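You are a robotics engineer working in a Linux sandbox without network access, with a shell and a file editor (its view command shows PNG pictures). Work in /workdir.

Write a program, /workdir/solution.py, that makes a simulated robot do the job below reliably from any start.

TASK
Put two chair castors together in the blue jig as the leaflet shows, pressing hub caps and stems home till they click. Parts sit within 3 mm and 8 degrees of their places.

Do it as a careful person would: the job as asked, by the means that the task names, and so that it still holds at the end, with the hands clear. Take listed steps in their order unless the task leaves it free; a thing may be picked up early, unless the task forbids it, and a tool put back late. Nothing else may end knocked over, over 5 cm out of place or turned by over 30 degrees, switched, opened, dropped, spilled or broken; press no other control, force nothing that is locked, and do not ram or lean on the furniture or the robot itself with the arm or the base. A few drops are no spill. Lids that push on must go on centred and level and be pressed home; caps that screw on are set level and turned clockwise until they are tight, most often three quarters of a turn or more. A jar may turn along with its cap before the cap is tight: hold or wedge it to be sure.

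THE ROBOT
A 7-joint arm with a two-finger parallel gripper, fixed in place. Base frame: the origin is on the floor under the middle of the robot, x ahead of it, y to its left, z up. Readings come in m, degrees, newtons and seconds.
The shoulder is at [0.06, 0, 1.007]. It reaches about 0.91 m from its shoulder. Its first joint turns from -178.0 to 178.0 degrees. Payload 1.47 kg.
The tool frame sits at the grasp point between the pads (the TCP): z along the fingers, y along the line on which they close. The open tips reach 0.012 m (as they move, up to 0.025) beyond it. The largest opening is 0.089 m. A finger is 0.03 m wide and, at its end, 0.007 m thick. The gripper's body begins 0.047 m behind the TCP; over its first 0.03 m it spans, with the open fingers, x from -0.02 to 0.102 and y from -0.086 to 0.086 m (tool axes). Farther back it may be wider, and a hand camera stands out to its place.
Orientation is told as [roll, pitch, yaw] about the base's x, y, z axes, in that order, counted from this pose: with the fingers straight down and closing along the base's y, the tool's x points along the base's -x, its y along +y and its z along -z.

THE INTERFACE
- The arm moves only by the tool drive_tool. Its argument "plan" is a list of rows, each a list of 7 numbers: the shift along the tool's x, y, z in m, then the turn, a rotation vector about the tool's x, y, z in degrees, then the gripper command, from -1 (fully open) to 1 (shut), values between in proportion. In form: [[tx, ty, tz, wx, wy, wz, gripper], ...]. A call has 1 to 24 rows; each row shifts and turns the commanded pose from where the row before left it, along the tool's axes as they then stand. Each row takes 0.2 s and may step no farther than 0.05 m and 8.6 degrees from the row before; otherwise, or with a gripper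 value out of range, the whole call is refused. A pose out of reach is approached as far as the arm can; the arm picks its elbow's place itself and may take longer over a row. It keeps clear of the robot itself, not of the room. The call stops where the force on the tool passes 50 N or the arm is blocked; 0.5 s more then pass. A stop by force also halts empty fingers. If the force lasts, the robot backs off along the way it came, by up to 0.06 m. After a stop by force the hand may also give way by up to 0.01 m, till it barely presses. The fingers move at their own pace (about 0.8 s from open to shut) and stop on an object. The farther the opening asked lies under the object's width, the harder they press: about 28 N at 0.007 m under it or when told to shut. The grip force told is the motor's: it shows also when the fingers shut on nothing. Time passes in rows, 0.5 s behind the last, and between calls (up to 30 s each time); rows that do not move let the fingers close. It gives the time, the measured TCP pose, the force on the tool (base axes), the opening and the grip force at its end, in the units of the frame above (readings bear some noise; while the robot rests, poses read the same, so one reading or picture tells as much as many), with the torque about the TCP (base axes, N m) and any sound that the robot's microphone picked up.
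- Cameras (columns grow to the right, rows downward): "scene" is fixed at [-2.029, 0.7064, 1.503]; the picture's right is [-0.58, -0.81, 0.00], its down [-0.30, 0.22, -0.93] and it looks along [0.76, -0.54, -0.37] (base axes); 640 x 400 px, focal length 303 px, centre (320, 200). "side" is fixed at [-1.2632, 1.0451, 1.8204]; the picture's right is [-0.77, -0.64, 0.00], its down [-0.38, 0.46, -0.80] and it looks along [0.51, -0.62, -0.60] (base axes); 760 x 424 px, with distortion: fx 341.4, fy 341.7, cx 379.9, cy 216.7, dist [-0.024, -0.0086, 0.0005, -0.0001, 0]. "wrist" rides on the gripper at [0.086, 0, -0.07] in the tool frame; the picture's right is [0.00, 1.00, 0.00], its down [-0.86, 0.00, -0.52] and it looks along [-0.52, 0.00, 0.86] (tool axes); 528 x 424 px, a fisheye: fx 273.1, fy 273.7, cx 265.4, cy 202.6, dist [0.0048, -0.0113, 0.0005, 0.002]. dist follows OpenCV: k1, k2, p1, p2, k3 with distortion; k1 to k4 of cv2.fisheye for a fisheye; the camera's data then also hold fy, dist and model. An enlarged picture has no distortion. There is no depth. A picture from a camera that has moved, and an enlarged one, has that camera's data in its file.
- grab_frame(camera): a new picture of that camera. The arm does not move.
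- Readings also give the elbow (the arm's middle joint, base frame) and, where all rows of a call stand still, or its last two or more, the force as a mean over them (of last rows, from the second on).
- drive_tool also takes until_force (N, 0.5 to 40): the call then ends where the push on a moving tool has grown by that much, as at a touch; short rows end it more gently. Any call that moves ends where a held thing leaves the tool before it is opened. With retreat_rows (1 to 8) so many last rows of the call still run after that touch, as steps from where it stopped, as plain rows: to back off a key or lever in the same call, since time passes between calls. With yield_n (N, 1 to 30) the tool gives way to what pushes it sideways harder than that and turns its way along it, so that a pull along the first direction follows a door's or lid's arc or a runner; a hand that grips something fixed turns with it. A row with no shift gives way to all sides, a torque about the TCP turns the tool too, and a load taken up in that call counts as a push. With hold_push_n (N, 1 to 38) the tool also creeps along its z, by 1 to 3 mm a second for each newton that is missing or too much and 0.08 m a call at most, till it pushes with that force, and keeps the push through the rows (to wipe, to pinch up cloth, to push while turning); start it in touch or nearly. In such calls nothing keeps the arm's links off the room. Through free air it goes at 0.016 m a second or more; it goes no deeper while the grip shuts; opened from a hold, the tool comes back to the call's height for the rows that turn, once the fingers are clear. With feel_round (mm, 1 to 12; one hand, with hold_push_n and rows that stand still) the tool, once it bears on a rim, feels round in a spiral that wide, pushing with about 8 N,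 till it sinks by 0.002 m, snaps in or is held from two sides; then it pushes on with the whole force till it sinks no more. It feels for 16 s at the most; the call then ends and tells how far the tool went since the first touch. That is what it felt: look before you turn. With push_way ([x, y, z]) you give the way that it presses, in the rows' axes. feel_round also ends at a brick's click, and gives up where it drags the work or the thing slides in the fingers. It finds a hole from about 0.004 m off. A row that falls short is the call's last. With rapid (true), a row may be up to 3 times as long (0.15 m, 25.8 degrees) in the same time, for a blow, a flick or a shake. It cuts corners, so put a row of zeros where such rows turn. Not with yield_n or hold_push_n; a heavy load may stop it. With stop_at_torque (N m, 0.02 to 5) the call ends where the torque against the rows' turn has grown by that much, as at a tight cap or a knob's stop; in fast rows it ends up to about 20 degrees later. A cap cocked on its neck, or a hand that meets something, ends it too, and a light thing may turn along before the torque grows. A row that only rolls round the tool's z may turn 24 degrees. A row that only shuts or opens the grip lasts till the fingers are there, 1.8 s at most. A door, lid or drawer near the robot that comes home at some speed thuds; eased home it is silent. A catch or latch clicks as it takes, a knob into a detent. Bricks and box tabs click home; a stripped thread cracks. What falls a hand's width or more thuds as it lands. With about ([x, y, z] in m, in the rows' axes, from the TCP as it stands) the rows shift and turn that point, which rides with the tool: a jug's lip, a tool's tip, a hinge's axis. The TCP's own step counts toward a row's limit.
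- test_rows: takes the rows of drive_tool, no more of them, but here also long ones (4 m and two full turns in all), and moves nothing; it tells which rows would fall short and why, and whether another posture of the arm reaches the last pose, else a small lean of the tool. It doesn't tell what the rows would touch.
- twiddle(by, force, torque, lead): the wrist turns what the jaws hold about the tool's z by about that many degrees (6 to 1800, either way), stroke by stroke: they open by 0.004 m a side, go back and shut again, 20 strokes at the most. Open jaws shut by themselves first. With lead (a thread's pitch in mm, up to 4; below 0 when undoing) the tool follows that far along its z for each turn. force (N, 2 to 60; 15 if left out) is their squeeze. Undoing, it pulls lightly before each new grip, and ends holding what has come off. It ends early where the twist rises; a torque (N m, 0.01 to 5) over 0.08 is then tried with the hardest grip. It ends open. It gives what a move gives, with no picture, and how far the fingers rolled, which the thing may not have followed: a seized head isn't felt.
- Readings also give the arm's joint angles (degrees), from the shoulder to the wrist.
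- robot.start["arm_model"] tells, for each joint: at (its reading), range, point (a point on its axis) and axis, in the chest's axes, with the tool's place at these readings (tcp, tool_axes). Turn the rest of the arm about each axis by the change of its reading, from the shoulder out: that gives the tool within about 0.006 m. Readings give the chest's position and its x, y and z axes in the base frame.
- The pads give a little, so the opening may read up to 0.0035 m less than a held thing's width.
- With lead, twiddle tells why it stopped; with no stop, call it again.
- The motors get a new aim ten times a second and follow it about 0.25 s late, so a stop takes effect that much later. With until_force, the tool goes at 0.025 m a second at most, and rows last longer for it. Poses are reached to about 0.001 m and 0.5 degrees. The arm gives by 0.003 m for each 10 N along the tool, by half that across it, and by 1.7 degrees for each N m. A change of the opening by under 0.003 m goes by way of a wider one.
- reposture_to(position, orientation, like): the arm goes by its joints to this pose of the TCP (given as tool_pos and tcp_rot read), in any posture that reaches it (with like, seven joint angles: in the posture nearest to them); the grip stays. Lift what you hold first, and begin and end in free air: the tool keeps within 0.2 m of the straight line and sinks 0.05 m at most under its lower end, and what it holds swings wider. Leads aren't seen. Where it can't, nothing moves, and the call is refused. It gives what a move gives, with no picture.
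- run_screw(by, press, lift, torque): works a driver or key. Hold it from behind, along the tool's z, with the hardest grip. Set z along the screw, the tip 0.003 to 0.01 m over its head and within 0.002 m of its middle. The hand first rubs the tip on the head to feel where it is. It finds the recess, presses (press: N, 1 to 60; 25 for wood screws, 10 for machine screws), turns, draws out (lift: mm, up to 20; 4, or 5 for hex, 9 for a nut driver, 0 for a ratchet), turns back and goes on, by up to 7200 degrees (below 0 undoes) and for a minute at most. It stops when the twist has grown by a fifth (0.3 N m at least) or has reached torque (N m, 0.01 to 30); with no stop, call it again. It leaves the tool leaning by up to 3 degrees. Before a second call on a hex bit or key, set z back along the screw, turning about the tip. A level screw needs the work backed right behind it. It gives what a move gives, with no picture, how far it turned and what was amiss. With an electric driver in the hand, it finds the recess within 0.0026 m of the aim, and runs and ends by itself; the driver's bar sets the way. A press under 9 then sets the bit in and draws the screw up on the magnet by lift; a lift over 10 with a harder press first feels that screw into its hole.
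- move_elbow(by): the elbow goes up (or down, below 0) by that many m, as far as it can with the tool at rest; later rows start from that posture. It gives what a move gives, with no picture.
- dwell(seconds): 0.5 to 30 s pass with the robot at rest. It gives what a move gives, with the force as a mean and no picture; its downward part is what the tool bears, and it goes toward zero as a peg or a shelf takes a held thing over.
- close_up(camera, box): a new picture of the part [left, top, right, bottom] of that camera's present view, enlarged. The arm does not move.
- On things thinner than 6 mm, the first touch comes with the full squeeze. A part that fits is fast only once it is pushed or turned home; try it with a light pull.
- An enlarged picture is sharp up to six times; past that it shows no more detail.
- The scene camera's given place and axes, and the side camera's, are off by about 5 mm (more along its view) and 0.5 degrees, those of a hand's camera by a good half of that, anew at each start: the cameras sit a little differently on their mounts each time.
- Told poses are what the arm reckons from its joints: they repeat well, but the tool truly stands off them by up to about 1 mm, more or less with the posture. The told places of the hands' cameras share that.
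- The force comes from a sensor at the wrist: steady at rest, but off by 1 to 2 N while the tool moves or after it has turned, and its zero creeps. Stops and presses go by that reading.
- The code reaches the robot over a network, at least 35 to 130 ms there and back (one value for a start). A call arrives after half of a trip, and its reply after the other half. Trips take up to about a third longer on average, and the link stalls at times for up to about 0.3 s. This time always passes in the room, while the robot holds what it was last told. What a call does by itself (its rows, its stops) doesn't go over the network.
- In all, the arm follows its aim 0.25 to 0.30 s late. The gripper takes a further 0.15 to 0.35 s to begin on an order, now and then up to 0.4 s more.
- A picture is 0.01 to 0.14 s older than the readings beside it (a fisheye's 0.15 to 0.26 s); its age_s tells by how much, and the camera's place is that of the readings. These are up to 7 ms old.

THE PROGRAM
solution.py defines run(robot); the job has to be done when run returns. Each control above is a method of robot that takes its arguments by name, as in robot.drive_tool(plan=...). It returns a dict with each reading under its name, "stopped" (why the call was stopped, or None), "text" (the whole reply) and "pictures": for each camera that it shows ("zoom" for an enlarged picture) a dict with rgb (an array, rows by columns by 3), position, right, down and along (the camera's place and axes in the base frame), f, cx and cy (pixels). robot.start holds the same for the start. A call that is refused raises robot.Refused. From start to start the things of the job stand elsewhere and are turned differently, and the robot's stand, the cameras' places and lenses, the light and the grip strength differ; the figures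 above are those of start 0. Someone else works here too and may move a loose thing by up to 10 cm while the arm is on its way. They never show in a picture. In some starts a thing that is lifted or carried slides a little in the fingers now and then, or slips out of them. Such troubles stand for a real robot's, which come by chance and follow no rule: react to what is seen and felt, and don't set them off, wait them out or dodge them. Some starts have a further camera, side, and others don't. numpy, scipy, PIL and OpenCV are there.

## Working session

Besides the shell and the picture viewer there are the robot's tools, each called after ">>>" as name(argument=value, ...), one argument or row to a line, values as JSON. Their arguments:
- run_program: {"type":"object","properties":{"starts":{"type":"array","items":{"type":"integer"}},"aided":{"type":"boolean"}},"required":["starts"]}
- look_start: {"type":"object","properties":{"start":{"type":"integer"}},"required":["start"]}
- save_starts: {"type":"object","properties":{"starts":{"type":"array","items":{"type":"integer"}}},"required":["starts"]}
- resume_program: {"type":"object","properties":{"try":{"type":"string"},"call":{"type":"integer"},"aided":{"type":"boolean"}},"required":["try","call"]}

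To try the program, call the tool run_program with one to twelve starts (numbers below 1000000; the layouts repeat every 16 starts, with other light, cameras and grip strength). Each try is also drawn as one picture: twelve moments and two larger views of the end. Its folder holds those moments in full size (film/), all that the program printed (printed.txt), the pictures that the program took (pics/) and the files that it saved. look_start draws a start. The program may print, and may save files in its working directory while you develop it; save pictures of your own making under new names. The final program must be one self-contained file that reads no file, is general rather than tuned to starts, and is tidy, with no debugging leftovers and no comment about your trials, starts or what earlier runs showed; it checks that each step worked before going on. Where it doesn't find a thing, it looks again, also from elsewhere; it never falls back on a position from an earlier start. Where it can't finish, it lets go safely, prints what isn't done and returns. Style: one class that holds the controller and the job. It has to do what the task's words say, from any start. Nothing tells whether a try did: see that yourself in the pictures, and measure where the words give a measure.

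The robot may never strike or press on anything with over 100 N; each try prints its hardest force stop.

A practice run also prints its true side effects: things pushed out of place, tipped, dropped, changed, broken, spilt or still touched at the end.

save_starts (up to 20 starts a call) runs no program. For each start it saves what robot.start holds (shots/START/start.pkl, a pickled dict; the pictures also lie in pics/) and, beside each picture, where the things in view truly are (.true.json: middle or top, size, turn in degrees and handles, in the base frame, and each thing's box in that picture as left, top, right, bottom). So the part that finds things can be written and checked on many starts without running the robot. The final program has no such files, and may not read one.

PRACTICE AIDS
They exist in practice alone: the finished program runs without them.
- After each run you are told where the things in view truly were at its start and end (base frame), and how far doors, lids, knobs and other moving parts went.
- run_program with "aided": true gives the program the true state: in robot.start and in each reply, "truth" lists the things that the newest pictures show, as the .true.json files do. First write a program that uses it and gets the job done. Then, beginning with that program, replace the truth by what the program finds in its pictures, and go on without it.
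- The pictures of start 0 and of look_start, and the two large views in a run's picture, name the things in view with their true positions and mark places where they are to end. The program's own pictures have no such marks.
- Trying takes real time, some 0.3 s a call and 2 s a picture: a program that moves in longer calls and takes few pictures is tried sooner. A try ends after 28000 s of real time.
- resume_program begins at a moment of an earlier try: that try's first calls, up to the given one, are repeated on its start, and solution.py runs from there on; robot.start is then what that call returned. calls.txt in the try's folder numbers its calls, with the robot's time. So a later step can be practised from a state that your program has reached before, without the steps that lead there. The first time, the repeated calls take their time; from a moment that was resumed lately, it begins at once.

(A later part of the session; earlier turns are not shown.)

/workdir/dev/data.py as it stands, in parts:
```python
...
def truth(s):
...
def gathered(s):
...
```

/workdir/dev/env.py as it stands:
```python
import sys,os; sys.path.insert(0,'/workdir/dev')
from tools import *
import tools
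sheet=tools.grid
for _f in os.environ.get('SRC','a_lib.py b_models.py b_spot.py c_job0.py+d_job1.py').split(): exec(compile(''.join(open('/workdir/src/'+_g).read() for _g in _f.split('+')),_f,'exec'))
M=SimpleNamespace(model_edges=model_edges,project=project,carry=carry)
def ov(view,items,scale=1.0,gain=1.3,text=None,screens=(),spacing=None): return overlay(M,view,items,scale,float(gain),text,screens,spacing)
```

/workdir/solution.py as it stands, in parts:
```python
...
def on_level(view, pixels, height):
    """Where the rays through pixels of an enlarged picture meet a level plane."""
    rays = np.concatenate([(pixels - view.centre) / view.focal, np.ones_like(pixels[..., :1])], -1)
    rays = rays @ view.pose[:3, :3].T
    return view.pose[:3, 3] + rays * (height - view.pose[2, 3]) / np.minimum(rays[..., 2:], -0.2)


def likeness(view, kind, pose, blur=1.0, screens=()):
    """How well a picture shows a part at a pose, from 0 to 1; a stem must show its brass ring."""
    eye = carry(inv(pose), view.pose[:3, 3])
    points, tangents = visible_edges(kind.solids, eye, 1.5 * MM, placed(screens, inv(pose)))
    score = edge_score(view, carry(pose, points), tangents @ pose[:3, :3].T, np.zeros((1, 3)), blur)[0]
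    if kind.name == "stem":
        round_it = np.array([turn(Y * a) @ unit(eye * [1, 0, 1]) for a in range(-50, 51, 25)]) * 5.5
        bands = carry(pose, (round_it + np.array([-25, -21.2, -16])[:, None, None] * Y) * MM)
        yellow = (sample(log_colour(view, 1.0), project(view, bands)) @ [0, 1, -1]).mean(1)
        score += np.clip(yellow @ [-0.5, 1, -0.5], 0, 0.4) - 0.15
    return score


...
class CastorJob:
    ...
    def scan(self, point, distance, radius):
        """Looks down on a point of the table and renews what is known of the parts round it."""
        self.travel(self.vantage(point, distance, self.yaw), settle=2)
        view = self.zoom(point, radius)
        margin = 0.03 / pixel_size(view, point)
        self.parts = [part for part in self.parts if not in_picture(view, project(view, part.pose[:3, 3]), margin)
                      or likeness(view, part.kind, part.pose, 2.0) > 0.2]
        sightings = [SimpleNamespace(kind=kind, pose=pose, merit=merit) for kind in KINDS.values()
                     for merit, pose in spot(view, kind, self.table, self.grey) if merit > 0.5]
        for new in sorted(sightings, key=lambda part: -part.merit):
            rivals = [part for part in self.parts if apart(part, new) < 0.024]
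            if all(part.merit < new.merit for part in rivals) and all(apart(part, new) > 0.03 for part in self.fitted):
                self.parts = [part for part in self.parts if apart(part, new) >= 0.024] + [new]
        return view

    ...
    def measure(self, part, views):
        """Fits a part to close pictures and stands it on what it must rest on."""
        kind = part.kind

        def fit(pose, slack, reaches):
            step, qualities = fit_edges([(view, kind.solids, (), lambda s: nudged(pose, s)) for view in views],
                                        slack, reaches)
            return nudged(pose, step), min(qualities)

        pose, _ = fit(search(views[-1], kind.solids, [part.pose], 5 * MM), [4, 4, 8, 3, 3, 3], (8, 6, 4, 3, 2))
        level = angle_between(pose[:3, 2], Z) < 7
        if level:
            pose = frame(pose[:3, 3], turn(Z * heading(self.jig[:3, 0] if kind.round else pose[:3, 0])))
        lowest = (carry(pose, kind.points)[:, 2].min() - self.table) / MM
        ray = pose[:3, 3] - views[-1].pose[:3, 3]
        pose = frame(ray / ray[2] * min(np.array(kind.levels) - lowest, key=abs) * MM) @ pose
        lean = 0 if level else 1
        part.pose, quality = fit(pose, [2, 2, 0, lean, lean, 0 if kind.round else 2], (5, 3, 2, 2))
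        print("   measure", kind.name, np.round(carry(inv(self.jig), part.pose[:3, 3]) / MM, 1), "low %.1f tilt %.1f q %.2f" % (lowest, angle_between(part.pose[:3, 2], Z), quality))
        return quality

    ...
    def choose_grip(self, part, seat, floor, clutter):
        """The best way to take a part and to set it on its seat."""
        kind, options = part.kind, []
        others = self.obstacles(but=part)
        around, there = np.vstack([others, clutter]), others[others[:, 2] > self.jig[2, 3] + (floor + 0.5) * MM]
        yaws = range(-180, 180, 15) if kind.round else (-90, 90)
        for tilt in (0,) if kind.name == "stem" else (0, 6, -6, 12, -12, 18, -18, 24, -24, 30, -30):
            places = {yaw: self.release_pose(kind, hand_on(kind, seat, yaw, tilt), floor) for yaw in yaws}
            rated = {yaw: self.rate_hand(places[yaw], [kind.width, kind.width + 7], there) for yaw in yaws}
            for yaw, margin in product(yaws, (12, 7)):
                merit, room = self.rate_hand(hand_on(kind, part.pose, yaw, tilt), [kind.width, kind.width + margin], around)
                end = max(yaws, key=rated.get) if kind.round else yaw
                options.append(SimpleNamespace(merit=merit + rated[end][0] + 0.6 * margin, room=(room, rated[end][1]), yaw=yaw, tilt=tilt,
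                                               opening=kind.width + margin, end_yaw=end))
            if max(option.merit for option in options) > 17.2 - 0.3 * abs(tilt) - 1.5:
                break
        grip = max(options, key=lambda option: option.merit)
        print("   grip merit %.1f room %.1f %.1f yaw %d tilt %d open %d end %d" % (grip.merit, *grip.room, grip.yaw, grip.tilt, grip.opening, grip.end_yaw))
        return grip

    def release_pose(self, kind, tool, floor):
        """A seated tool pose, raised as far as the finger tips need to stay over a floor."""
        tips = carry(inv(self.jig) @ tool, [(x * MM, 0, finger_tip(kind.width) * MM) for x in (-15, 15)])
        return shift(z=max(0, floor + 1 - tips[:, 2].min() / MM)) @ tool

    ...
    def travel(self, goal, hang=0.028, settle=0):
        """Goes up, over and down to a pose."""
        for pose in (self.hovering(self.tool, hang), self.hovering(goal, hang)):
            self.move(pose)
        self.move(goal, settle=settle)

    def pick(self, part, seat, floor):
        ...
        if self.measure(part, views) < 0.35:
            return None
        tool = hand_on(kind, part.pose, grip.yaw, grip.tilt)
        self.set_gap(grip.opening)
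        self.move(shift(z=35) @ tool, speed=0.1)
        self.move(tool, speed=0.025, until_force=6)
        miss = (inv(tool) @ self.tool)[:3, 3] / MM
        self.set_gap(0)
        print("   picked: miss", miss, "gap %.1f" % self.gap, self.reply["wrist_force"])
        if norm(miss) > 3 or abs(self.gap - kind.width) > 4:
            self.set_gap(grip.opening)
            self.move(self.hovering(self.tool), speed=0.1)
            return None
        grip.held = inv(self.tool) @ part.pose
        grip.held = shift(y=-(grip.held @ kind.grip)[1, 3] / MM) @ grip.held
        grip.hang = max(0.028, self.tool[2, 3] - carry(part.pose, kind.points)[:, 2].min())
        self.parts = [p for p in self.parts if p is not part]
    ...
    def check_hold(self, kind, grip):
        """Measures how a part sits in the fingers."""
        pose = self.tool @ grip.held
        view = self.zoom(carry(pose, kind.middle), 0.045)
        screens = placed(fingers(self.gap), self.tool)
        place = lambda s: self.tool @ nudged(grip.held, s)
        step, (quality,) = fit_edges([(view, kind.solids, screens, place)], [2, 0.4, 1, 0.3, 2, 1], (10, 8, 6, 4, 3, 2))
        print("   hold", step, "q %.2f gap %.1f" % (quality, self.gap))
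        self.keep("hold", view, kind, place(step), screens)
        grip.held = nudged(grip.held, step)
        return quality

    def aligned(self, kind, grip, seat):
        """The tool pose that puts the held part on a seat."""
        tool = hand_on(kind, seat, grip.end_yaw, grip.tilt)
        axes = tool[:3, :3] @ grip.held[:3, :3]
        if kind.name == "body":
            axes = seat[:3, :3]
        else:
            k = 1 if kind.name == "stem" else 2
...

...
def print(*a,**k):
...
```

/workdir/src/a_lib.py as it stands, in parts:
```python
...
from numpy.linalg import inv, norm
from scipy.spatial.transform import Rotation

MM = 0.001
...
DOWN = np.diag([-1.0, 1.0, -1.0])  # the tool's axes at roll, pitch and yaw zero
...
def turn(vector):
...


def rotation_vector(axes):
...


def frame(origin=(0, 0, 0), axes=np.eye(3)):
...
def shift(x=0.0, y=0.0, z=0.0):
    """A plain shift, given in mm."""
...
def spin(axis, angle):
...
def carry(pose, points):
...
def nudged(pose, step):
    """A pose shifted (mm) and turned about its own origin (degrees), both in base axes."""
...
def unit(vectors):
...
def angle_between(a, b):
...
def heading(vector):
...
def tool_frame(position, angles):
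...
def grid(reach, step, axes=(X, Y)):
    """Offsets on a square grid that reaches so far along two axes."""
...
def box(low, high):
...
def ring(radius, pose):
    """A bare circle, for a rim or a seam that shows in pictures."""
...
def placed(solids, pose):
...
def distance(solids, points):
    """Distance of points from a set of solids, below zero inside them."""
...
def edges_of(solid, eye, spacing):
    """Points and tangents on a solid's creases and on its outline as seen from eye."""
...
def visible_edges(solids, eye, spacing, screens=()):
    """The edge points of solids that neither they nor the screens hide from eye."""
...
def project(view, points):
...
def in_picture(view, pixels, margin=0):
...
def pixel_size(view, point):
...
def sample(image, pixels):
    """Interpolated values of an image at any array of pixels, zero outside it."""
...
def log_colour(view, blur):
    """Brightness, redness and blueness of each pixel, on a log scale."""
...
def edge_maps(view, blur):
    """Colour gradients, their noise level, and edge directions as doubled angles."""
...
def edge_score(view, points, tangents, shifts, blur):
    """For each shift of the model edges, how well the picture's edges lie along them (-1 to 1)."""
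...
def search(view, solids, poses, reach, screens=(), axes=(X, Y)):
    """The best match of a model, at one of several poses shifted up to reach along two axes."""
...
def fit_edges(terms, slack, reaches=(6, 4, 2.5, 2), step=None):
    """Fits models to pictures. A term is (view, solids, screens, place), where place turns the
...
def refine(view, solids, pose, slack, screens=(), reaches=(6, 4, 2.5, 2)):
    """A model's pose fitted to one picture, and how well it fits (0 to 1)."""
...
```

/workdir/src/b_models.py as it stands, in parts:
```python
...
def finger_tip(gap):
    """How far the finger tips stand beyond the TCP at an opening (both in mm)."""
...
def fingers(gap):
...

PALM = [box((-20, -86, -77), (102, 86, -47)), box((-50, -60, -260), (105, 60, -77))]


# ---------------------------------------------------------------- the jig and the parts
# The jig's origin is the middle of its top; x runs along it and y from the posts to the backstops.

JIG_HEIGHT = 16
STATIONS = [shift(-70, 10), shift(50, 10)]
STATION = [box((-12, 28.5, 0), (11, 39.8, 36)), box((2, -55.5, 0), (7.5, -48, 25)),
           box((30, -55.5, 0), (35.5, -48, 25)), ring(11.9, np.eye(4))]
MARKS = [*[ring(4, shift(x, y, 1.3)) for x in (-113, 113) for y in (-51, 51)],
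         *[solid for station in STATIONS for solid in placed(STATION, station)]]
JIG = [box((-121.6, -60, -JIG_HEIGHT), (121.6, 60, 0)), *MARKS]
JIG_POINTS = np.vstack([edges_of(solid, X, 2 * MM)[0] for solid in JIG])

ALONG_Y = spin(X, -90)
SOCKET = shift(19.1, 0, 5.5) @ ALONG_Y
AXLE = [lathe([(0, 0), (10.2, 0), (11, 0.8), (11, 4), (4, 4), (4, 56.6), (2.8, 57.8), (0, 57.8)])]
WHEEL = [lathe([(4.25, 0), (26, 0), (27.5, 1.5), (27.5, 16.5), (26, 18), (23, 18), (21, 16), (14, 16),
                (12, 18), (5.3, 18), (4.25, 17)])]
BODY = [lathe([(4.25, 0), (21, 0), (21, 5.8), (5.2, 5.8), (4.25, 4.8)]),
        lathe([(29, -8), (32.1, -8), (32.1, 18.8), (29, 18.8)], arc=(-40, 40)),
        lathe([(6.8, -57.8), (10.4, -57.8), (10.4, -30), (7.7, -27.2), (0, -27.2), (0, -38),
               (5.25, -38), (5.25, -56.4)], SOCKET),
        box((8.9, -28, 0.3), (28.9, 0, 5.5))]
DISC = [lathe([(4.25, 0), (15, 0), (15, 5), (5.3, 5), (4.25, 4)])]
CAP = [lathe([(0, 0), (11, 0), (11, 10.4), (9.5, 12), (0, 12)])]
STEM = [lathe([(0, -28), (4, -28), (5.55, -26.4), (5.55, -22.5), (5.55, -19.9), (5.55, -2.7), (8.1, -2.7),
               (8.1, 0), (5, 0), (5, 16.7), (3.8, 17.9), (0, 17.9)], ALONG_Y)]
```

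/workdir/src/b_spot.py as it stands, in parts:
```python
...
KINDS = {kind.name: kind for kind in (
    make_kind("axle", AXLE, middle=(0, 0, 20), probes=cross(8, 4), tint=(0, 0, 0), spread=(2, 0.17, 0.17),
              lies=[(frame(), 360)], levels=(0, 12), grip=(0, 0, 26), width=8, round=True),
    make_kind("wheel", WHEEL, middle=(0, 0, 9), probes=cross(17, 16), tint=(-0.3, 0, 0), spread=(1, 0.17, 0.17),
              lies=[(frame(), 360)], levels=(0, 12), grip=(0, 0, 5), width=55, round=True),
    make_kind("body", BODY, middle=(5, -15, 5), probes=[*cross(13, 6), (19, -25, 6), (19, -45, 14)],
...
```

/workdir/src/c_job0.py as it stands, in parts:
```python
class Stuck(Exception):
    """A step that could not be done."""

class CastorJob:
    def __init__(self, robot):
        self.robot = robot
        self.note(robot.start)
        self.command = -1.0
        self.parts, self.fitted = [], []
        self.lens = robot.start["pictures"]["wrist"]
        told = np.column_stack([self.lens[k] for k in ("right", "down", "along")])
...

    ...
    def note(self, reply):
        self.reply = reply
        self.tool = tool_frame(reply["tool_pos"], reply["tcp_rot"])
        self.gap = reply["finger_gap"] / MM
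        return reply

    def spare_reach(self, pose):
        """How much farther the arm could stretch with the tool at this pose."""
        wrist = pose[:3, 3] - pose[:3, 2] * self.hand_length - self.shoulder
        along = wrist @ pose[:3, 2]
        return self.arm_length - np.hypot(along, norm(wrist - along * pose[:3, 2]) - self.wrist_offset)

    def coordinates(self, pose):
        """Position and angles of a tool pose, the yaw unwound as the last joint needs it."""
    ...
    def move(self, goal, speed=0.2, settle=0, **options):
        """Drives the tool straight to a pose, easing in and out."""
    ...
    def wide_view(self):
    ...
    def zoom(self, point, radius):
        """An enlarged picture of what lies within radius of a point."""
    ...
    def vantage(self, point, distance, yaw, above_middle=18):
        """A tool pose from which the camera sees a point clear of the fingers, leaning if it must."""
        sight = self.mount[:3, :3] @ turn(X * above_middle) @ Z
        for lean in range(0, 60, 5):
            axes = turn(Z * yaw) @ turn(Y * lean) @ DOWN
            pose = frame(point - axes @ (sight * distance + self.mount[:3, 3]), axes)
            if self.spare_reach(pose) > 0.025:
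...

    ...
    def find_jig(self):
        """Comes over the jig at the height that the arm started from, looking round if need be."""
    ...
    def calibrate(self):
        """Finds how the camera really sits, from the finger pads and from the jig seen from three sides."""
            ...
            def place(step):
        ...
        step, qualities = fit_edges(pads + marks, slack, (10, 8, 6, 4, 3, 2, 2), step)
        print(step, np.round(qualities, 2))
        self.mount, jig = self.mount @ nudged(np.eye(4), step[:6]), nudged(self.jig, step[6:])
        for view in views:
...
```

```bash
cd /workdir; p(){ awk -v a=$2 -v b=$3 '$1>=a && $1<=b' runs/013_start$1/spy.txt | cut -c1-170; echo; }; p 1 50 57; p 5 224 231; p 0 99 110; sed -n 32,40p runs/013_start0/log.txt | cut -c1-120; ls runs/013_start0/pics | sed -n 1,4p; ls runs/013_start0/pics/*.png | wc -l;  ls runs/013_start0/pics/ | grep -E '^(09|10|11).*png' | tr '\n' ' '; grep -c left runs/013_start*/spy.txt
```

```text
50 drive_tool 9 {'until_force': 6} t 80.0 [0.0703, 0.4473, 0.7808] [0.0, 0.1, -135.1] F [0.3, 0.0, 0.0] gap 0.0204 0.1  
51 drive_tool 1 {} t 81.2 [0.0703, 0.4473, 0.7807] [0.0, 0.1, -135.1] F [0.1, 0.1, 0.1] gap 0.0082 28.2  
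52 drive_tool 4 {} t 82.7 [0.07, 0.4467, 0.7961] [0.0, 0.1, -135.1] F [0.2, -0.1, -0.5] gap 0.0082 27.7  
53 drive_tool 4 {} t 84.1 [0.0696, 0.4471, 0.8695] [0.1, 0.1, -135.1] F [0.5, -0.2, -0.7] gap 0.0082 28.5  
54 drive_tool 10 {} t 86.7 [0.3666, 0.4936, 0.8679] [0.0, 0.1, -135.1] F [0.0, 0.0, -0.2] gap 0.0 22.3  
55 drive_tool 3 {} t 87.5 [0.3669, 0.4937, 0.8675] [0.1, 0.1, -135.1] F [0.1, -0.2, -0.2] gap 0.0 22.8 stopped in row 1: the held thing left the tool; the commanded pose 
57 drive_tool 7 {} t 89.7 [0.3668, 0.4936, 0.7999] [0.1, 0.1, -135.1] F [0.0, 0.0, -0.1] gap 0.0 22.4  

224 drive_tool 4 {} t 340.0 [0.1659, 0.495, 0.8093] [0.1, -0.2, -90.1] F [-0.1, 0.0, -0.5] gap 0.0421 0.1  
225 drive_tool 10 {'until_force': 6} t 342.6 [0.1665, 0.4948, 0.7743] [0.1, -0.1, -90.1] F [-0.2, -0.1, 0.2] gap 0.0421 0.0  
226 drive_tool 1 {} t 344.0 [0.1665, 0.4946, 0.7741] [0.1, -0.1, -90.1] F [-0.2, 0.0, 0.0] gap 0.0288 21.6  
227 drive_tool 4 {} t 345.4 [0.1668, 0.4946, 0.7893] [0.1, -0.1, -90.1] F [0.1, -0.1, 0.0] gap 0.0288 21.9  
228 drive_tool 4 {} t 346.8 [0.1663, 0.4947, 0.846] [0.1, -0.1, -90.1] F [0.2, -0.2, -0.2] gap 0.0145 2.3  
229 drive_tool 8 {} t 347.8 [0.1782, 0.4963, 0.8468] [0.3, -0.1, -88.4] F [1.5, -0.4, -0.7] gap 0.0 17.9 stopped in row 3: the held thing left the tool; the commanded pos
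230 drive_tool 10 {} t 350.3 [0.3767, 0.5515, 0.846] [0.2, 0.1, -44.6] F [0.2, 0.1, -0.2] gap 0.0 18.0  

99 drive_tool 1 {} t 148.8 [0.5457, 0.2778, 0.7586] [0.1, 6.0, -45.1] F [0.2, -0.2, -0.1] gap 0.0547 27.5  
100 drive_tool 4 {} t 150.3 [0.5445, 0.2785, 0.7741] [0.1, 6.0, -45.1] F [0.0, -0.1, -0.3] gap 0.0547 27.8  
101 drive_tool 4 {} t 151.7 [0.5449, 0.2791, 0.8465] [-0.1, 5.8, -45.2] F [0.3, -0.1, -0.4] gap 0.0547 27.3  
102 drive_tool 14 {} t 155.1 [0.3661, 0.6346, 0.8467] [0.3, 6.1, -134.7] F [-0.9, -1.9, -0.3] gap 0.0547 27.4  
103 drive_tool 3 {} t 156.3 [0.3667, 0.6352, 0.8462] [0.2, 6.0, -134.6] F [-1.2, -2.1, -0.4] gap 0.0547 27.5  
105 drive_tool 1 {} t 157.4 [0.3666, 0.6347, 0.8332] [0.2, 6.3, -135.2] F [-1.1, -2.5, -1.0] gap 0.0547 27.4  
106 drive_tool 1 {} t 158.2 [0.3673, 0.6357, 0.833] [0.2, 6.4, -134.7] F [-1.0, -2.3, -0.2] gap 0.0547 27.5  
107 drive_tool 24 {'until_force': 7} t 163.6 [0.3671, 0.6356, 0.7882] [0.2, 6.3, -134.7] F [-0.6, -0.2, -0.4] gap 0.0547 27.6  
108 drive_tool 7 {'until_force': 7} t 165.7 [0.3673, 0.6356, 0.7812] [0.2, 6.4, -134.7] F [-0.4, -0.5, 0.9] gap 0.0547 27.5 stopped in row 7: the force on the tool change
109 drive_tool 1 {} t 167.0 [0.3673, 0.6356, 0.7812] [0.2, 6.4, -134.7] F [0.3, -0.1, 0.3] gap 0.0616 0.2  
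110 drive_tool 7 {} t 169.0 [0.3671, 0.6355, 0.8456] [0.2, 6.4, -134.7] F [0.2, 0.0, -0.1] gap 0.0616 0.0  

   measure wheel [-280.7 -171.1  -16. ] low 0.1 tilt 0.0 q 0.78
   grip merit 16.4 room 20.5 19.9 yaw -165 tilt 0 open 67 end -90
   measure wheel [-280.7 -171.1  -16. ] low 0.9 tilt 0.0 q 0.28
   measure wheel [-280.6 -171.1  -16. ] low -0.0 tilt 0.0 q 0.77
   grip merit 16.4 room 20.4 19.9 yaw -165 tilt 0 open 67 end -90
   measure wheel [-280.7 -171.1  -16. ] low 0.7 tilt 0.0 q 0.31
   measure wheel [-280.8 -171.3  -16. ] low 0.0 tilt 0.0 q 0.78
   grip merit 16.4 room 21.2 19.9 yaw -165 tilt 0 open 67 end -90
   measure wheel [-281.1 -171.1  -16. ] low 0.5 tilt 0.0 q 0.46
000_scene.json
000_scene.png
000_side.json
000_side.png
104
099_zoom.png 109_zoom.png 112_zoom.png 113_zoom.png 117_zoom.png runs/013_start0/spy.txt:1
runs/013_start1/spy.txt:1
runs/013_start2/spy.txt:0
runs/013_start3/spy.txt:0
runs/013_start4/spy.txt:0
runs/013_start5/spy.txt:1
runs/013_start6/spy.txt:0
runs/013_start7/spy.txt:0
```

```bash
cd /workdir; cat > /tmp/s2.py <<'E'
exec(open('/workdir/dev/env.py').read())
L=pickle.load(open('runs/013_start0/log.pkl','rb'))
ims=[]
for tag,v,k,pose,tool,gap,n in L['kept']:
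    if k=='wheel' and n<160: ims.append(ov(v,[(KINDS[k].solids,pose)],0.9,1.5,f'{tag} {n}',placed(fingers(gap),tool),3*MM)[::-1,::-1])
fs=sorted(glob.glob('runs/013_start3/pics/*_zoom.png'))[-2:]+sorted(glob.glob('runs/013_start7/pics/*_zoom.png'))[-1:]
fs+=[sorted(glob.glob('runs/013_start0/pics/*_zoom.png'))[37]]
ims+=[cv2.resize(np.clip(np.array(Image.open(f).convert('RGB'))*1.5,0,255).astype(np.uint8),(475,475)) for f in fs]
sheet(ims,4)
E
python /tmp/s2.py; grep -n -B3 -A2 left runs/013_start0/spy.txt | cut -c1-150; grep -E '^[a-z]+ t=|hold' runs/013_start0/log.txt | paste - - | cut -c1-100
```

```text
93-137 drive_tool 9 {'until_force': 6} t 211.4 [0.0891, 0.655, 0.7574] [0.1, -0.1, 150.3] F [0.0, 0.3, 0.1] gap 0.0668 0.1  
94-138 drive_tool 1 {} t 213.4 [0.0891, 0.655, 0.7576] [0.1, -0.1, 150.3] F [0.0, 0.2, 0.2] gap 0.0544 27.5  
95-139 drive_tool 4 {} t 214.8 [0.0887, 0.6555, 0.7729] [0.0, -0.1, 150.3] F [-0.2, 0.1, -0.3] gap 0.0544 27.9  
96:140 drive_tool 4 {} t 216.8 [0.0893, 0.655, 0.8457] [0.2, -0.2, 150.3] F [0.2, -0.2, 0.1] gap 0.0 22.4 stopped in row 4: the held thing left the to
97-141 drive_tool 12 {} t 219.8 [0.4506, 0.5498, 0.8459] [-0.2, -0.1, -134.7] F [0.1, 0.2, 0.1] gap 0.0 22.5  
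98-142 drive_tool 3 {} t 221.1 [0.4514, 0.5512, 0.8464] [0.3, 0.0, -134.8] F [0.2, 0.1, 0.1] gap 0.0 22.7  
axle t=58	   hold [-0.14  0.04  0.17 -0.03 -0.37 -0.04] q 0.69 gap 7.9
axle t=96	   hold [-0.51  0.03 -0.06 -0.03 -0.38  0.  ] q 0.70 gap 7.9
wheel t=130	   hold [-0.71 -0.04  0.71 -0.   -0.4  -0.  ] q 0.16 gap 54.7
wheel t=172	   hold [ 0.16  0.05 -0.07  0.   -0.32 -0.  ] q 0.06 gap 0.0
body t=231	   hold [-0.84 -0.04  0.14  0.09  0.29 -0.38] q 0.75 gap 53.3
body t=268	   hold [ 0.08  0.    0.05  0.15  0.36 -0.16] q 0.76 gap 53.3
disc t=304	   hold [-0.32  0.06  0.02  0.05  0.08 -0.06] q 0.82 gap 30.1
disc t=344	   hold [-0.21  0.05  0.24  0.   -0.16 -0.  ] q 0.76 gap 29.2
wheel t=381	   hold [ 0.13  0.01 -0.29 -0.03 -0.12 -0.04] q 0.76 gap 54.4
wheel t=415	   hold [-0.23  0.05 -0.06 -0.02  0.12  0.  ] q 0.76 gap 54.7
cap t=449	   hold [-0.43  0.05 -0.02 -0.   -0.02 -0.01] q 0.77 gap 22.0
cap t=525	   hold [-0.11  0.03  0.28 -0.01  0.27 -0.05] q 0.82 gap 21.6
stem t=568	   hold [-0.4   0.48  0.31 -0.   -0.12  0.73] q 0.74 gap 10.8
stem t=604	   hold [-0.34 -0.22  0.43 -0.    0.06 -0.41] q 0.79 gap 10.8
```

View /tmp/a.png

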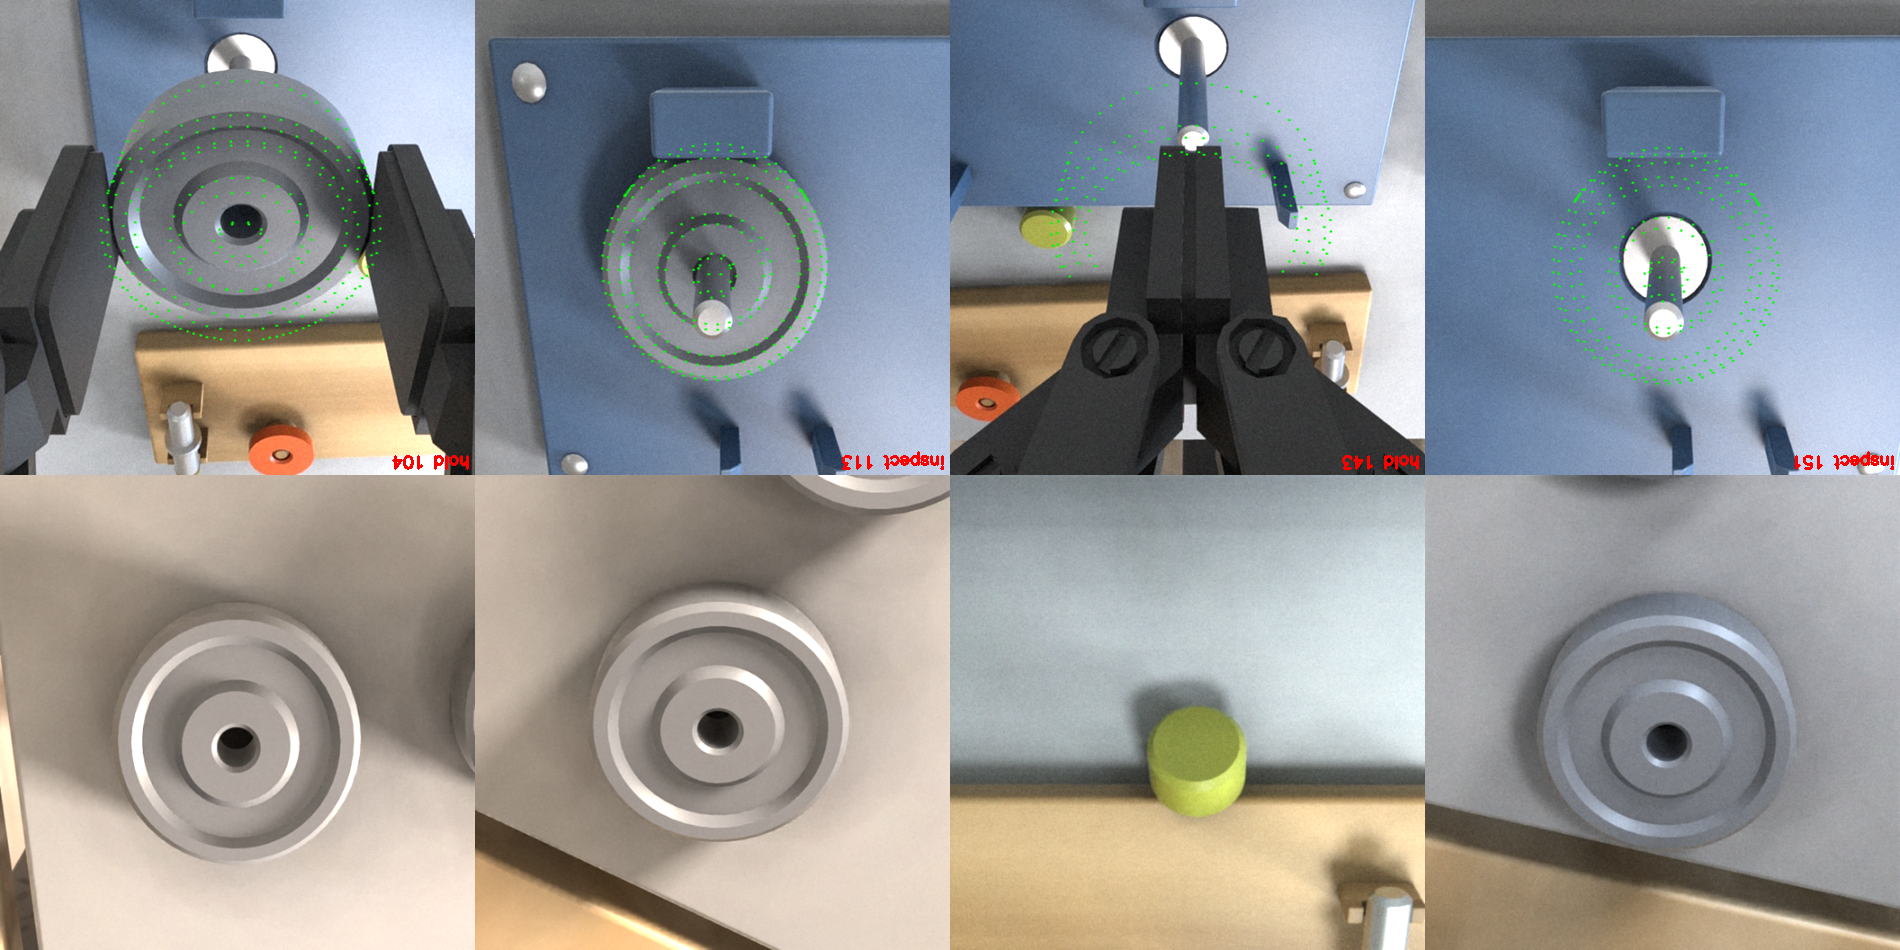

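```bash
cd /workdir; grep -h pressed runs/013_start*/log.txt | cut -c1-80 | head -12; python - <<'E'
s=open('src/b_models.py').read()
s=s.replace('''JIG_POINTS = np.vstack([edges_of(solid, X, 2 * MM)[0] for solid in JIG])
''','''JIG_POINTS = np.vstack([edges_of(solid, X, 2 * MM)[0] for solid in JIG] + [grid(0.06, 0.003) * [2, 1, 1]])
''')
s=s.replace('''PALM = [box((-20, -86, -77), (102, 86, -47)), box((-50, -60, -260), (105, 60, -77))]
''','''PALM = [box((-20, -86, -77), (102, 86, -47)), box((-50, -60, -260), (105, 60, -77))]


def corners(boxes):
    return np.vstack([carry(b.pose, np.array(list(product((-1, 1), repeat=3))) * b.half) for b in boxes])


def grip_command(gap):
    """The gripper command for an opening in mm; zero asks for the full squeeze."""
    return float(np.clip((44.4 - gap) / 44.6, -1, 1)) if gap else 1.0
''')
open('src/b_models.py','w').write(s)
s=open('src/c_job0.py').read()
s=s.replace('''class CastorJob:''','''class Dropped(Exception):
    """The part has left the fingers."""


class CastorJob:''')
s=s.replace('''        self.robot = robot
        self.note(robot.start)
        self.command = -1.0
        self.parts, self.fitted = [], []
''','''        self.robot = robot
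        self.command, self.grip, self.clicked = -1.0, None, False
        self.parts, self.fitted, self.trail = [], [], []
        self.note(robot.start)
''')
s=s.replace('''        self.gap = reply["finger_gap"] / MM
        return reply
''','''        self.gap = reply["finger_gap"] / MM
        self.clicked |= "snap" in str(reply.get("heard"))
        if self.grip:
            self.trail.append(self.tool[:3, 3])
            if self.gap < self.grip.width - 4:
                raise Dropped
        return reply
''')
s=s.replace('''        for lean in range(0, 60, 5):
            axes = turn(Z * yaw) @ turn(Y * lean) @ DOWN
''','''        for lean in range(0, 60, 5):
            axes = turn(unit(np.cross(point - self.shoulder, Z)) * lean) @ turn(Z * yaw) @ DOWN
''')
s=s.replace('''        print(step, np.round(qualities, 2))
''','''        log(step, np.round(qualities, 2))
''')
open('src/c_job0.py','w').write(s)
E
cat > src/b_spot.py <<'E'


# ---------------------------------------------------------------- the kinds of part

class Kind:
    """A kind of part, upright in its own frame (the stem lies along y). Sizes are in mm.

    axes: those of its axes whose direction matters; two_sided: whether it fits either way up
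    middle: a point amid it; probes: points in it that show its tint
    tint, spread: its brightness, redness and blueness against the hand's grey, and how far each may be off
    height: how far over the table it is laid out; tumbles: the turns about x and y that it may lie in otherwise
    grips: where the finger tips may meet it to fit it, the surest first; width: the opening there
    handles: the frames and widths of round stretches by which it can be turned over
    """

    def __init__(self, name, solids, middle, probes, height, tumbles, grips, width, handles,
                 tint=(0, 0, 0), spread=(2, 0.18, 0.18), axes=(2,), two_sided=False):
        self.name, self.solids, self.axes, self.two_sided = name, solids, list(axes), two_sided
        self.middle, self.probes = np.array(middle) * MM, np.array(probes) * MM
        self.tint, self.spread = np.array(tint), np.array(spread)
        self.grips, self.width, self.handles = [shift(*grip) for grip in grips], width, handles
        self.round = self.axes == [2]
        self.points = np.vstack([edges_of(solid, X, 2 * MM)[0] for solid in solids])
        self.levels = np.array([0, 12 * MM, JIG_HEIGHT * MM, self.lowest(shift(z=height))])
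        self.laid_out = [(shift(z=height), 360 if self.round else 10)]
        self.tumbled = [(frame(-Z * self.lowest(pose)) @ pose, 360 if self.round and x % 180 == 0 else 12)
                        for x, y in tumbles for pose in [spin(X, x) @ spin(Y, y)]]

    def lowest(self, pose):
        return carry(pose, self.points)[:, 2].min()

    def turned(self, pose, other):
        return max(angle_between(pose[:3, k], other[:3, k]) for k in self.axes)

    def hand_on(self, pose, grip, yaw, tilt):
        """The tool pose that grips it for fitting. A tilted hand takes it near the pads' lower corner."""
        across = np.clip(0.6 * tilt, -9, 9)
        rise = (15 - abs(across)) * np.sin(np.radians(abs(tilt)))
        return (pose @ grip @ shift(z=rise) @ spin(Z, yaw) @ spin(Y, tilt) @ frame(axes=DOWN)
                @ shift(across, 0, -finger_tip(self.width)))


def cross(radius, z):
    return [(radius, 0, z), (-radius, 0, z), (0, radius, z), (0, -radius, z)]


def tipped(first, last):
    return [(x, 0) for x in range(first, last + 1, 15)]


KINDS = {kind.name: kind for kind in (
    Kind("axle", AXLE, middle=(0, 0, 20), probes=cross(8, 3), height=0, tumbles=tipped(0, 120) + [(97, 0)],
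         grips=[(0, 0, 26)], width=8, handles=[(shift(z=30), 8)]),
    Kind("wheel", WHEEL, middle=(0, 0, 9), probes=cross(17, 14), height=0, tumbles=tipped(0, 90),
         grips=[(0, 0, 4), (0, 0, 8)], width=55, handles=[(shift(z=9), 55)], two_sided=True),
    Kind("body", BODY, middle=(5, -15, 5), probes=[*cross(13, 4), (19, -25, 4), (19, -45, 6)], height=22.5,
         tumbles=list(product(range(-60, 61, 20), range(-170, 171, 20))),
         grips=[(5.5, 0, -6), (5.5, 0, 0.8)], width=53, handles=[(shift(y=-43) @ SOCKET, 21)],
         tint=(-1.5, 0, 0), spread=(1.25, 0.2, 0.2), axes=(0, 2)),
    Kind("disc", DISC, middle=(0, 0, 2.5), probes=cross(10, 3), height=20, tumbles=tipped(0, 90),
         grips=[(0, 0, -5), (0, 0, 0.8)], width=30, handles=[(shift(z=2.5), 30)],
         tint=(-0.3, 0.6, -0.5), spread=(1, 0.3, 0.35), two_sided=True),
    Kind("cap", CAP, middle=(0, 0, 6), probes=cross(7, 7), height=0, tumbles=tipped(0, 180),
         grips=[(0, 0, 1.2)], width=22, handles=[(shift(z=5.5), 22)],
         tint=(-0.2, 0.15, -0.42), spread=(1, 0.17, 0.3)),
    Kind("stem", STEM, middle=(0, -5, 0), probes=[(0, y, 0) for y in (-5, -15, 5, 13)], height=28,
         tumbles=tipped(-90, 90), grips=[(0, -37, -9), (0, -30, -4.5)], width=11,
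         handles=[(shift(y=-14) @ ALONG_Y, 11)], axes=(1,)))}

# The leaflet's steps: the part, its seat in a station, and the height that the finger tips must stay over.
STEPS = [("axle", shift(z=-4), 0), ("wheel", shift(), 0), ("body", shift(z=18), 18), ("disc", shift(z=24), 24),
         ("wheel", shift(z=29), 37), ("cap", shift(z=47), 47), ("stem", shift(19.1, -57.8, 23.5), 0)]


def middle_of(part):
    return carry(part.pose, part.kind.middle)


def apart(one, other):
    return norm((middle_of(one) - middle_of(other))[:2])


def on_level(view, pixels, height):
    """Where the rays through pixels of an enlarged picture meet a level plane."""
    rays = np.concatenate([(pixels - view.centre) / view.focal, np.ones_like(pixels[..., :1])], -1)
    rays = rays @ view.pose[:3, :3].T
    return view.pose[:3, 3] + rays * (height - view.pose[2, 3]) / np.minimum(rays[..., 2:], -0.2)


def likeness(view, kind, pose, blur=1.0, screens=()):
    """How well a picture shows a part at a pose, from 0 to 1; a stem must show its brass ring."""
    eye = carry(inv(pose), view.pose[:3, 3])
    points, tangents = visible_edges(kind.solids, eye, 1.5 * MM, placed(screens, inv(pose)))
    score = edge_score(view, carry(pose, points), tangents @ pose[:3, :3].T, np.zeros((1, 3)), blur)[0]
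    if kind.name == "stem":
        round_it = np.array([turn(Y * a) @ unit(eye * [1, 0, 1]) for a in range(-50, 51, 25)]) * 5.5
        bands = carry(pose, (round_it + np.array([-25, -21.2, -16])[:, None, None] * Y) * MM)
        yellow = (sample(log_colour(view, 1.0), project(view, bands)) @ [0, 1, -1]).mean(1)
        score += np.clip(yellow @ [-0.5, 1, -0.5], 0, 0.4) - 0.15
    return score


def rough_poses(view, kind, lies, floor, grey):
    """Poses, the likeliest first, at which a picture has the tint and about the edges of a part."""
    size = pixel_size(view, on_level(view, view.centre, floor))
    pace = max(2, round(1.8 * MM / size))
    blur = round(0.55 * pace, 1)
    tinted = np.float32((np.abs(log_colour(view, 2.0) - grey - kind.tint) < kind.spread).all(-1))
    edgy = cv2.GaussianBlur(norm(edge_maps(view, blur).ways, axis=-1), (0, 0), 7 * MM / size) > 0.1
    pixels = np.argwhere((tinted * edgy)[::pace, ::pace])[:, ::-1] * float(pace)
    cells = (pixels * size // 0.07) @ [1, 100]
    found = []
    for cell, (lie, yaw_step) in product(np.unique(cells), lies):
        spots = on_level(view, pixels[cells == cell], floor + carry(lie, kind.probes[0])[2])
        outlines = {}
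        for yaw in range(0, 360, yaw_step):
            pose = spin(Z, yaw) @ lie
            probes = carry(pose, kind.probes)
            origins = spots - probes[0]
            origins = origins[sample(tinted, project(view, origins[:, None] + probes)).min(1) > 0.5]
            if not len(origins):
                continue
            if yaw // 90 not in outlines:
                eye = carry(inv(pose), view.pose[:3, 3] - origins.mean(0))
                outlines[yaw // 90] = visible_edges(kind.solids, eye, 3 * MM)
            points, tangents = outlines[yaw // 90]
            edges = carry(pose, points), tangents @ pose[:3, :3].T
            rough = edge_score(view, *(e[::len(e) // 24 + 1] for e in edges), origins, blur)
            origins = origins[np.argsort(-rough)[:40]]
            scores = edge_score(view, *edges, origins, blur)
            while scores.max() > 0.22:
                best = origins[scores.argmax()]
                found.append((scores.max(), frame(best) @ pose))
                scores[norm(origins - best, axis=1) < 0.015] = 0
    return [pose for _, pose in sorted(found, key=lambda f: -f[0])[:600]]


def spot(view, kind, lies, floor, grey):
    """The parts of a kind that an enlarged picture may show, each with its merit, the best first."""
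    tried, parts, lean = [], [], 0 if lies is kind.laid_out else 5
    for pose in rough_poses(view, kind, lies, floor, grey):
        here = [other for other in tried if norm(carry(other - pose, kind.middle)) < 0.02]
        if len(tried) > 11 + 3 * lean or len(here) > 2 + lean or any(kind.turned(pose, other) < 25 for other in here):
            continue
        tried.append(pose)
        pose, quality = refine(view, kind.solids, search(view, kind.solids, [pose], 5 * MM),
                               [3, 3, 6, lean, lean, 4], reaches=(5, 4, 3, 2, 2))
        parts.append(SimpleNamespace(kind=kind, pose=pose, merit=(likeness(view, kind, pose) + quality) / 2))
    return sorted(parts, key=lambda part: -part.merit)


def off_colour(view, table, grey):
    """Points on the boards, boxes and whatever else a picture shows to differ in colour from the table."""
    pixels = np.mgrid[:view.rgb.shape[1]:4, :view.rgb.shape[0]:4].reshape(2, -1).T * 1.0
    colour = sample(log_colour(view, 1.5), pixels) - grey
    odd = (norm(colour[:, 1:], axis=1) > 0.17) | (colour[:, 0] > np.median(colour[:, 0]) + 0.5)
    wood = (np.abs(colour[odd, 1:] - [0.2, -0.22]) < 0.18).all(1)
    return on_level(view, pixels[odd], table + np.where(wood, 12, 19)[:, None] * MM)
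E
cat > src/d_job1.py <<'E'

    # ------------------------------------------------------------ finding the parts

    def screens(self):
        """What may hide a part from the camera."""
        return [solid for part in self.fitted for solid in placed(part.kind.solids, part.pose)] + [
            *placed(JIG[:1], shift(z=-4.5) @ self.jig), *placed(fingers(self.gap), self.tool),
            *[solid for station in STATIONS for solid in placed(STATION[:3], self.jig @ station)]]

    def loose(self, kind):
        return [part for part in self.parts if part.kind is kind]

    def needed(self, kind):
        return sum(step.kind is kind for step in self.steps if step not in self.fitted)

    def forget(self, part):
        self.parts = [other for other in self.parts if other is not part]

    def look_down(self, point, distance, radius):
        self.command = -1.0
        self.travel(self.vantage(point, distance, self.yaw), settle=3)
        return self.zoom(point, radius)

    def is_fitted(self, view, part):
        """Whether a sighting is only of a part that is in the jig already."""
        return any(norm(np.subtract(*project(view, [middle_of(step), middle_of(part)]))) * pixel_size(view, middle_of(part))
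                   < 0.012 for step in self.fitted if step.kind is part.kind)

    def scan(self, point, distance, radius):
        """Looks down on a point of the table and renews what is known of the parts round it."""
        view = self.look_down(point, distance, radius)
        margin = 0.03 / pixel_size(view, point)
        self.parts = [part for part in self.parts if not in_picture(view, project(view, middle_of(part)), margin)
                      or likeness(view, part.kind, part.pose, 2.0) > 0.2]
        sightings = [part for kind in KINDS.values() if self.needed(kind)
                     for part in spot(view, kind, kind.laid_out, self.table, self.grey)
                     if part.merit > 0.55 and not self.is_fitted(view, part)]
        for new in sorted(sightings, key=lambda part: -part.merit):
            if all(part.merit < new.merit for part in self.parts if apart(part, new) < 0.024):
                self.parts = [part for part in self.parts if apart(part, new) >= 0.024] + [new]
        return view

    def tiles(self):
        return carry(self.jig, [(x, y, -JIG_HEIGHT * MM) for x, y in (
            (-0.1, 0.01), (-0.3, 0.01), (-0.3, -0.17), (-0.1, -0.17),
            (0.1, -0.17), (0.3, -0.17), (0.3, 0.01), (0.1, 0.01))])

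    def survey(self):
        """Finds the parts round the jig, and the room between them."""
        self.clutter = np.vstack([off_colour(self.scan(point, 0.34, 0.14), self.table, self.grey)
                                  for point in self.tiles()])
        spread = carry(inv(self.jig), [self.jig[:3, 3]] + [middle_of(part) for part in self.parts])
        self.area = spread.min(0)[:2], spread.max(0)[:2]
        log("survey", sorted((part.kind.name, round(float(part.merit), 2)) for part in self.parts))

    def settled(self, kind, pose):
        """A pose tidied of what pictures cannot tell: the turn about a part's own axis, a slight tilt,
        and a slight miss of the surface that it must rest on."""
        if kind.two_sided and pose[2, 2] < 0:
            pose = pose @ frame(kind.middle) @ spin(X, 180) @ frame(-kind.middle)
        k = kind.axes[-1]
        axis, level = pose[:3, k], [Y, Z][k - 1]
        if abs(angle_between(axis, Z) - angle_between(level, Z)) < 3:
            axes = turn(Z * (heading(self.jig[:3, 0]) if kind.round else heading(pose[:3, 1]) - 90))
        elif len(kind.axes) == 1:
            x = unit(np.cross(axis, Z))
            axes = np.column_stack([x, axis, np.cross(x, axis)] if k == 1 else [x, np.cross(axis, x), axis])
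        else:
            axes = pose[:3, :3]
        pose = frame(carry(pose, kind.middle) - axes @ kind.middle, axes)
        miss = min(self.table + kind.levels - kind.lowest(pose), key=abs)
        return frame(Z * miss * (abs(miss) < 2.5 * MM)) @ pose

    def confirm(self, part, view, reach=5 * MM):
        """Corrects where on the table a part lies, by one close picture; tells whether it is there."""
        solids, screens = part.kind.solids, self.screens()
        part.pose, quality = refine(view, solids, search(view, solids, [part.pose], reach, screens),
                                    [2, 2, 0, 0, 0, 0 if part.kind.round else 2], screens)
        log("   confirm", part.kind.name, carry(inv(self.jig), part.pose[:3, 3]) / MM, "q %.2f" % quality)
        self.keep("confirm", view, part.kind, part.pose, screens)
        return quality

    def examine(self, part):
        """Measures a part under the camera, from a second side too unless it lies as it was laid out."""
        kind, middle = part.kind, middle_of(part)
        view, screens = self.zoom(middle, 0.055), self.screens()
        pose, quality = refine(view, kind.solids, search(view, kind.solids, [part.pose], 5 * MM, screens),
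                               [4, 4, 8, 2, 2, 3], screens, (8, 6, 4, 3, 2))
        part.pose = self.settled(kind, pose)
        plain = kind.turned(part.pose, frame(axes=turn(Z * heading(part.pose[:3, 0])))) < 0.1
        if plain and np.abs(self.table + kind.levels - kind.lowest(part.pose)).min() < 1e-6 and quality > 0.6:
            return self.confirm(part, view, 2 * MM) > 0.5
        floor = max(self.table, kind.lowest(pose))
        guesses = [pose] + [other.pose for other in spot(view, kind, kind.tumbled, floor, self.grey)
                            if apart(other, part) < 0.025][:6]
        inward = np.sign(carry(inv(self.jig), middle)[0] + 1e-9)
        self.travel(self.vantage(middle, 0.23, self.yaw + 75 * inward, above_middle=0), settle=2)
        views = [view, self.zoom(middle, 0.065)]
        merit, pose = max((self.triangulate(kind, guess, views) for guess in guesses), key=lambda fit: fit[0])
        part.pose, part.merit = self.settled(kind, pose), merit
        log("   examine", kind.name, carry(inv(self.jig), part.pose[:3, 3]) / MM, "merit %.2f tilt %.0f low %.1f first %.2f" % (
            merit, angle_between(part.pose[:3, 2], Z), (kind.lowest(pose) - self.table) / MM, quality))
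        for view in views:
            self.keep("examine", view, kind, pose, screens)
        return merit > 0.45

    def triangulate(self, kind, pose, views):
        """The merit and pose of a part fitted to two pictures, from a guess that suits the first."""
        ray, screens = unit(pose[:3, 3] - views[0].pose[:3, 3]), self.screens()
        aside = unit(np.cross(ray, pose[:3, 3] - views[1].pose[:3, 3]))
        pose = search(views[1], kind.solids, [pose], 0.025, screens, (ray, 0.1 * aside))
        for reaches in ((12, 9, 7, 5), (5, 4, 3, 3)):
            step, _ = fit_edges([(view, kind.solids, screens, lambda s: nudged(pose, s)) for view in views],
                                [3, 3, 3, 6, 6, 6], reaches)
            pose = nudged(pose, step)
        fits = [(view, *refine(view, kind.solids, pose, [0.5, 0.5, 0, 0, 0, 0], screens, (3, 2))) for view in views]
        return np.mean([(likeness(view, kind, fitted, 1.5, screens), quality) for view, fitted, quality in fits]), pose

    def seek(self, kind):
        """Looks for a missing part however it may lie: back along the way it went, then all round."""
        places = []
        for a, b in zip(self.trail[::-1], self.trail[-2::-1] + self.trail[:1]):
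            for point in np.linspace(a, b, 12) * [1, 1, 0] + Z * self.table:
                if all(norm(point - place) > 0.11 for place in places):
                    places.append(point)
        for point in [*places, *self.tiles()]:
            view, doubted = self.look_down(point, 0.29, 0.14), list(self.loose(kind))
            for floor in self.table + np.array([4, 18, 34]) * MM:
                for part in spot(view, kind, kind.tumbled, floor, self.grey):
                    if part.merit < 0.5 or self.is_fitted(view, part) or any(apart(part, other) < 0.02 for other in doubted):
                        continue
                    log("   seek", kind.name, carry(inv(self.jig), middle_of(part)) / MM, "merit %.2f" % part.merit)
                    self.overview = self.look_down(middle_of(part), 0.22, 0.12)
                    if self.examine(part) and all(apart(part, other) > 0.008 for other in self.loose(kind)):
                        self.parts.append(part)
                        return part
                    doubted.append(part)
        return None

    def locate(self, kind):
        """A loose part of a kind, freshly measured, or None if the one looked for has gone."""
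        part = self.seek(kind) if len(self.loose(kind)) < self.needed(kind) else None
        if part:
            return part
        if not self.loose(kind):
            raise Stuck(f"no {kind.name} could be found")
        known = max(self.loose(kind), key=lambda part: part.merit + (norm(middle_of(part) - self.last_place) < 0.06))
        self.trail = [middle_of(known)]
        self.overview = self.scan(middle_of(known), 0.22, 0.12)
        for part in self.loose(kind):
            if apart(part, known) < 0.02:
                if self.examine(part):
                    return part
                self.forget(part)
        return None

    # ------------------------------------------------------------ choosing a grip

    def obstacles(self, but=None):
        return np.vstack([carry(self.jig, JIG_POINTS)] + [carry(part.pose, part.kind.points)
                                                          for part in self.parts + self.fitted if part is not but])

    def surroundings(self, part):
        """Points on all that is near a part."""
        points = off_colour(self.overview, self.table, self.grey)
        off_jig = distance(placed(JIG[:1], self.jig), points) > 4 * MM
        points = points[off_jig & (norm(points - middle_of(part), axis=1) < 0.08)]
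        rays = points[:, None] + unit(self.overview.pose[:3, 3] - points)[:, None] * np.arange(-20, 60, 2)[:, None] * MM
        own = distance(placed(part.kind.solids, part.pose), rays).min(1) < 2 * MM
        return np.vstack([self.obstacles(but=part), points[~own]])

    def rate_hand(self, tool, gaps, obstacles):
        """How good a tool pose is for its room, its reach and an easy posture: 5 at best, below -12 if it won't do."""
        tilt = angle_between(tool[:3, 2], -Z)
        spare = min(self.spare_reach(shift(z=z) @ tool) for z in (0, 100)) / MM
        if tilt > 56 or spare < 0:
            return -99
        hand = PALM + [solid for gap in gaps for solid in fingers(gap)]
        near = carry(inv(tool), obstacles)
        near = near[(np.abs(near) < [0.12, 0.1, 0.14]).all(1)]
        close = np.abs(near[:, 0]) < 0.025
        room = min(distance(hand, near[close]).min(initial=1), distance(PALM, near[~close]).min(initial=1) - 3 * MM) / MM
        over_table = (carry(tool, corners(hand))[:, 2].min() - self.table) / MM
        yaw = self.coordinates(tool)[5]
        wound = abs(heading(tool[:3, 3] - self.shoulder) - 180 - yaw)
        bulk = carry(inv(self.jig) @ tool, corners(PALM))[:, :2]
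        overhang = max(0, (np.abs(bulk[:, 0]) - 0.33).max(), (bulk[:, 1] - 0.13).max()) / MM
        return (min(room, 5) + 15 * min(room - 0.6, 0) + 15 * min(over_table - 0.6, 0) + 0.7 * min(spare - 15, 0)
                - 0.15 * tilt - 0.01 * abs((yaw - self.yaw + 180) % 360 - 180) - 0.5 * max(wound - 145, 0)
                - 0.03 * overhang)

    def release_pose(self, kind, tool, floor):
        """A seated tool pose, raised as far as the finger tips need to stay over a floor."""
        tips = carry(inv(self.jig) @ tool, corners(fingers(kind.width)))
        return shift(z=max(0, floor + 1 - tips[:, 2].min() / MM)) @ tool

    def choose_grip(self, part, step, around):
        """The best way to take a part and set it on its seat, if there is one."""
        kind, best = part.kind, SimpleNamespace(merit=-np.inf)
        there = self.obstacles(but=part)
        there = there[there[:, 2] > self.jig[2, 3] + (step.floor + 0.5) * MM]
        yaws = range(-180, 180, 15) if kind.round else (-90, 90)
        tilts = (0,) if kind.name == "stem" else (0, 6, -6, 12, -12, 18, -18, 24, -24, 30, -30)
        for tilt, (rank, grip) in product(tilts, enumerate(kind.grips)):
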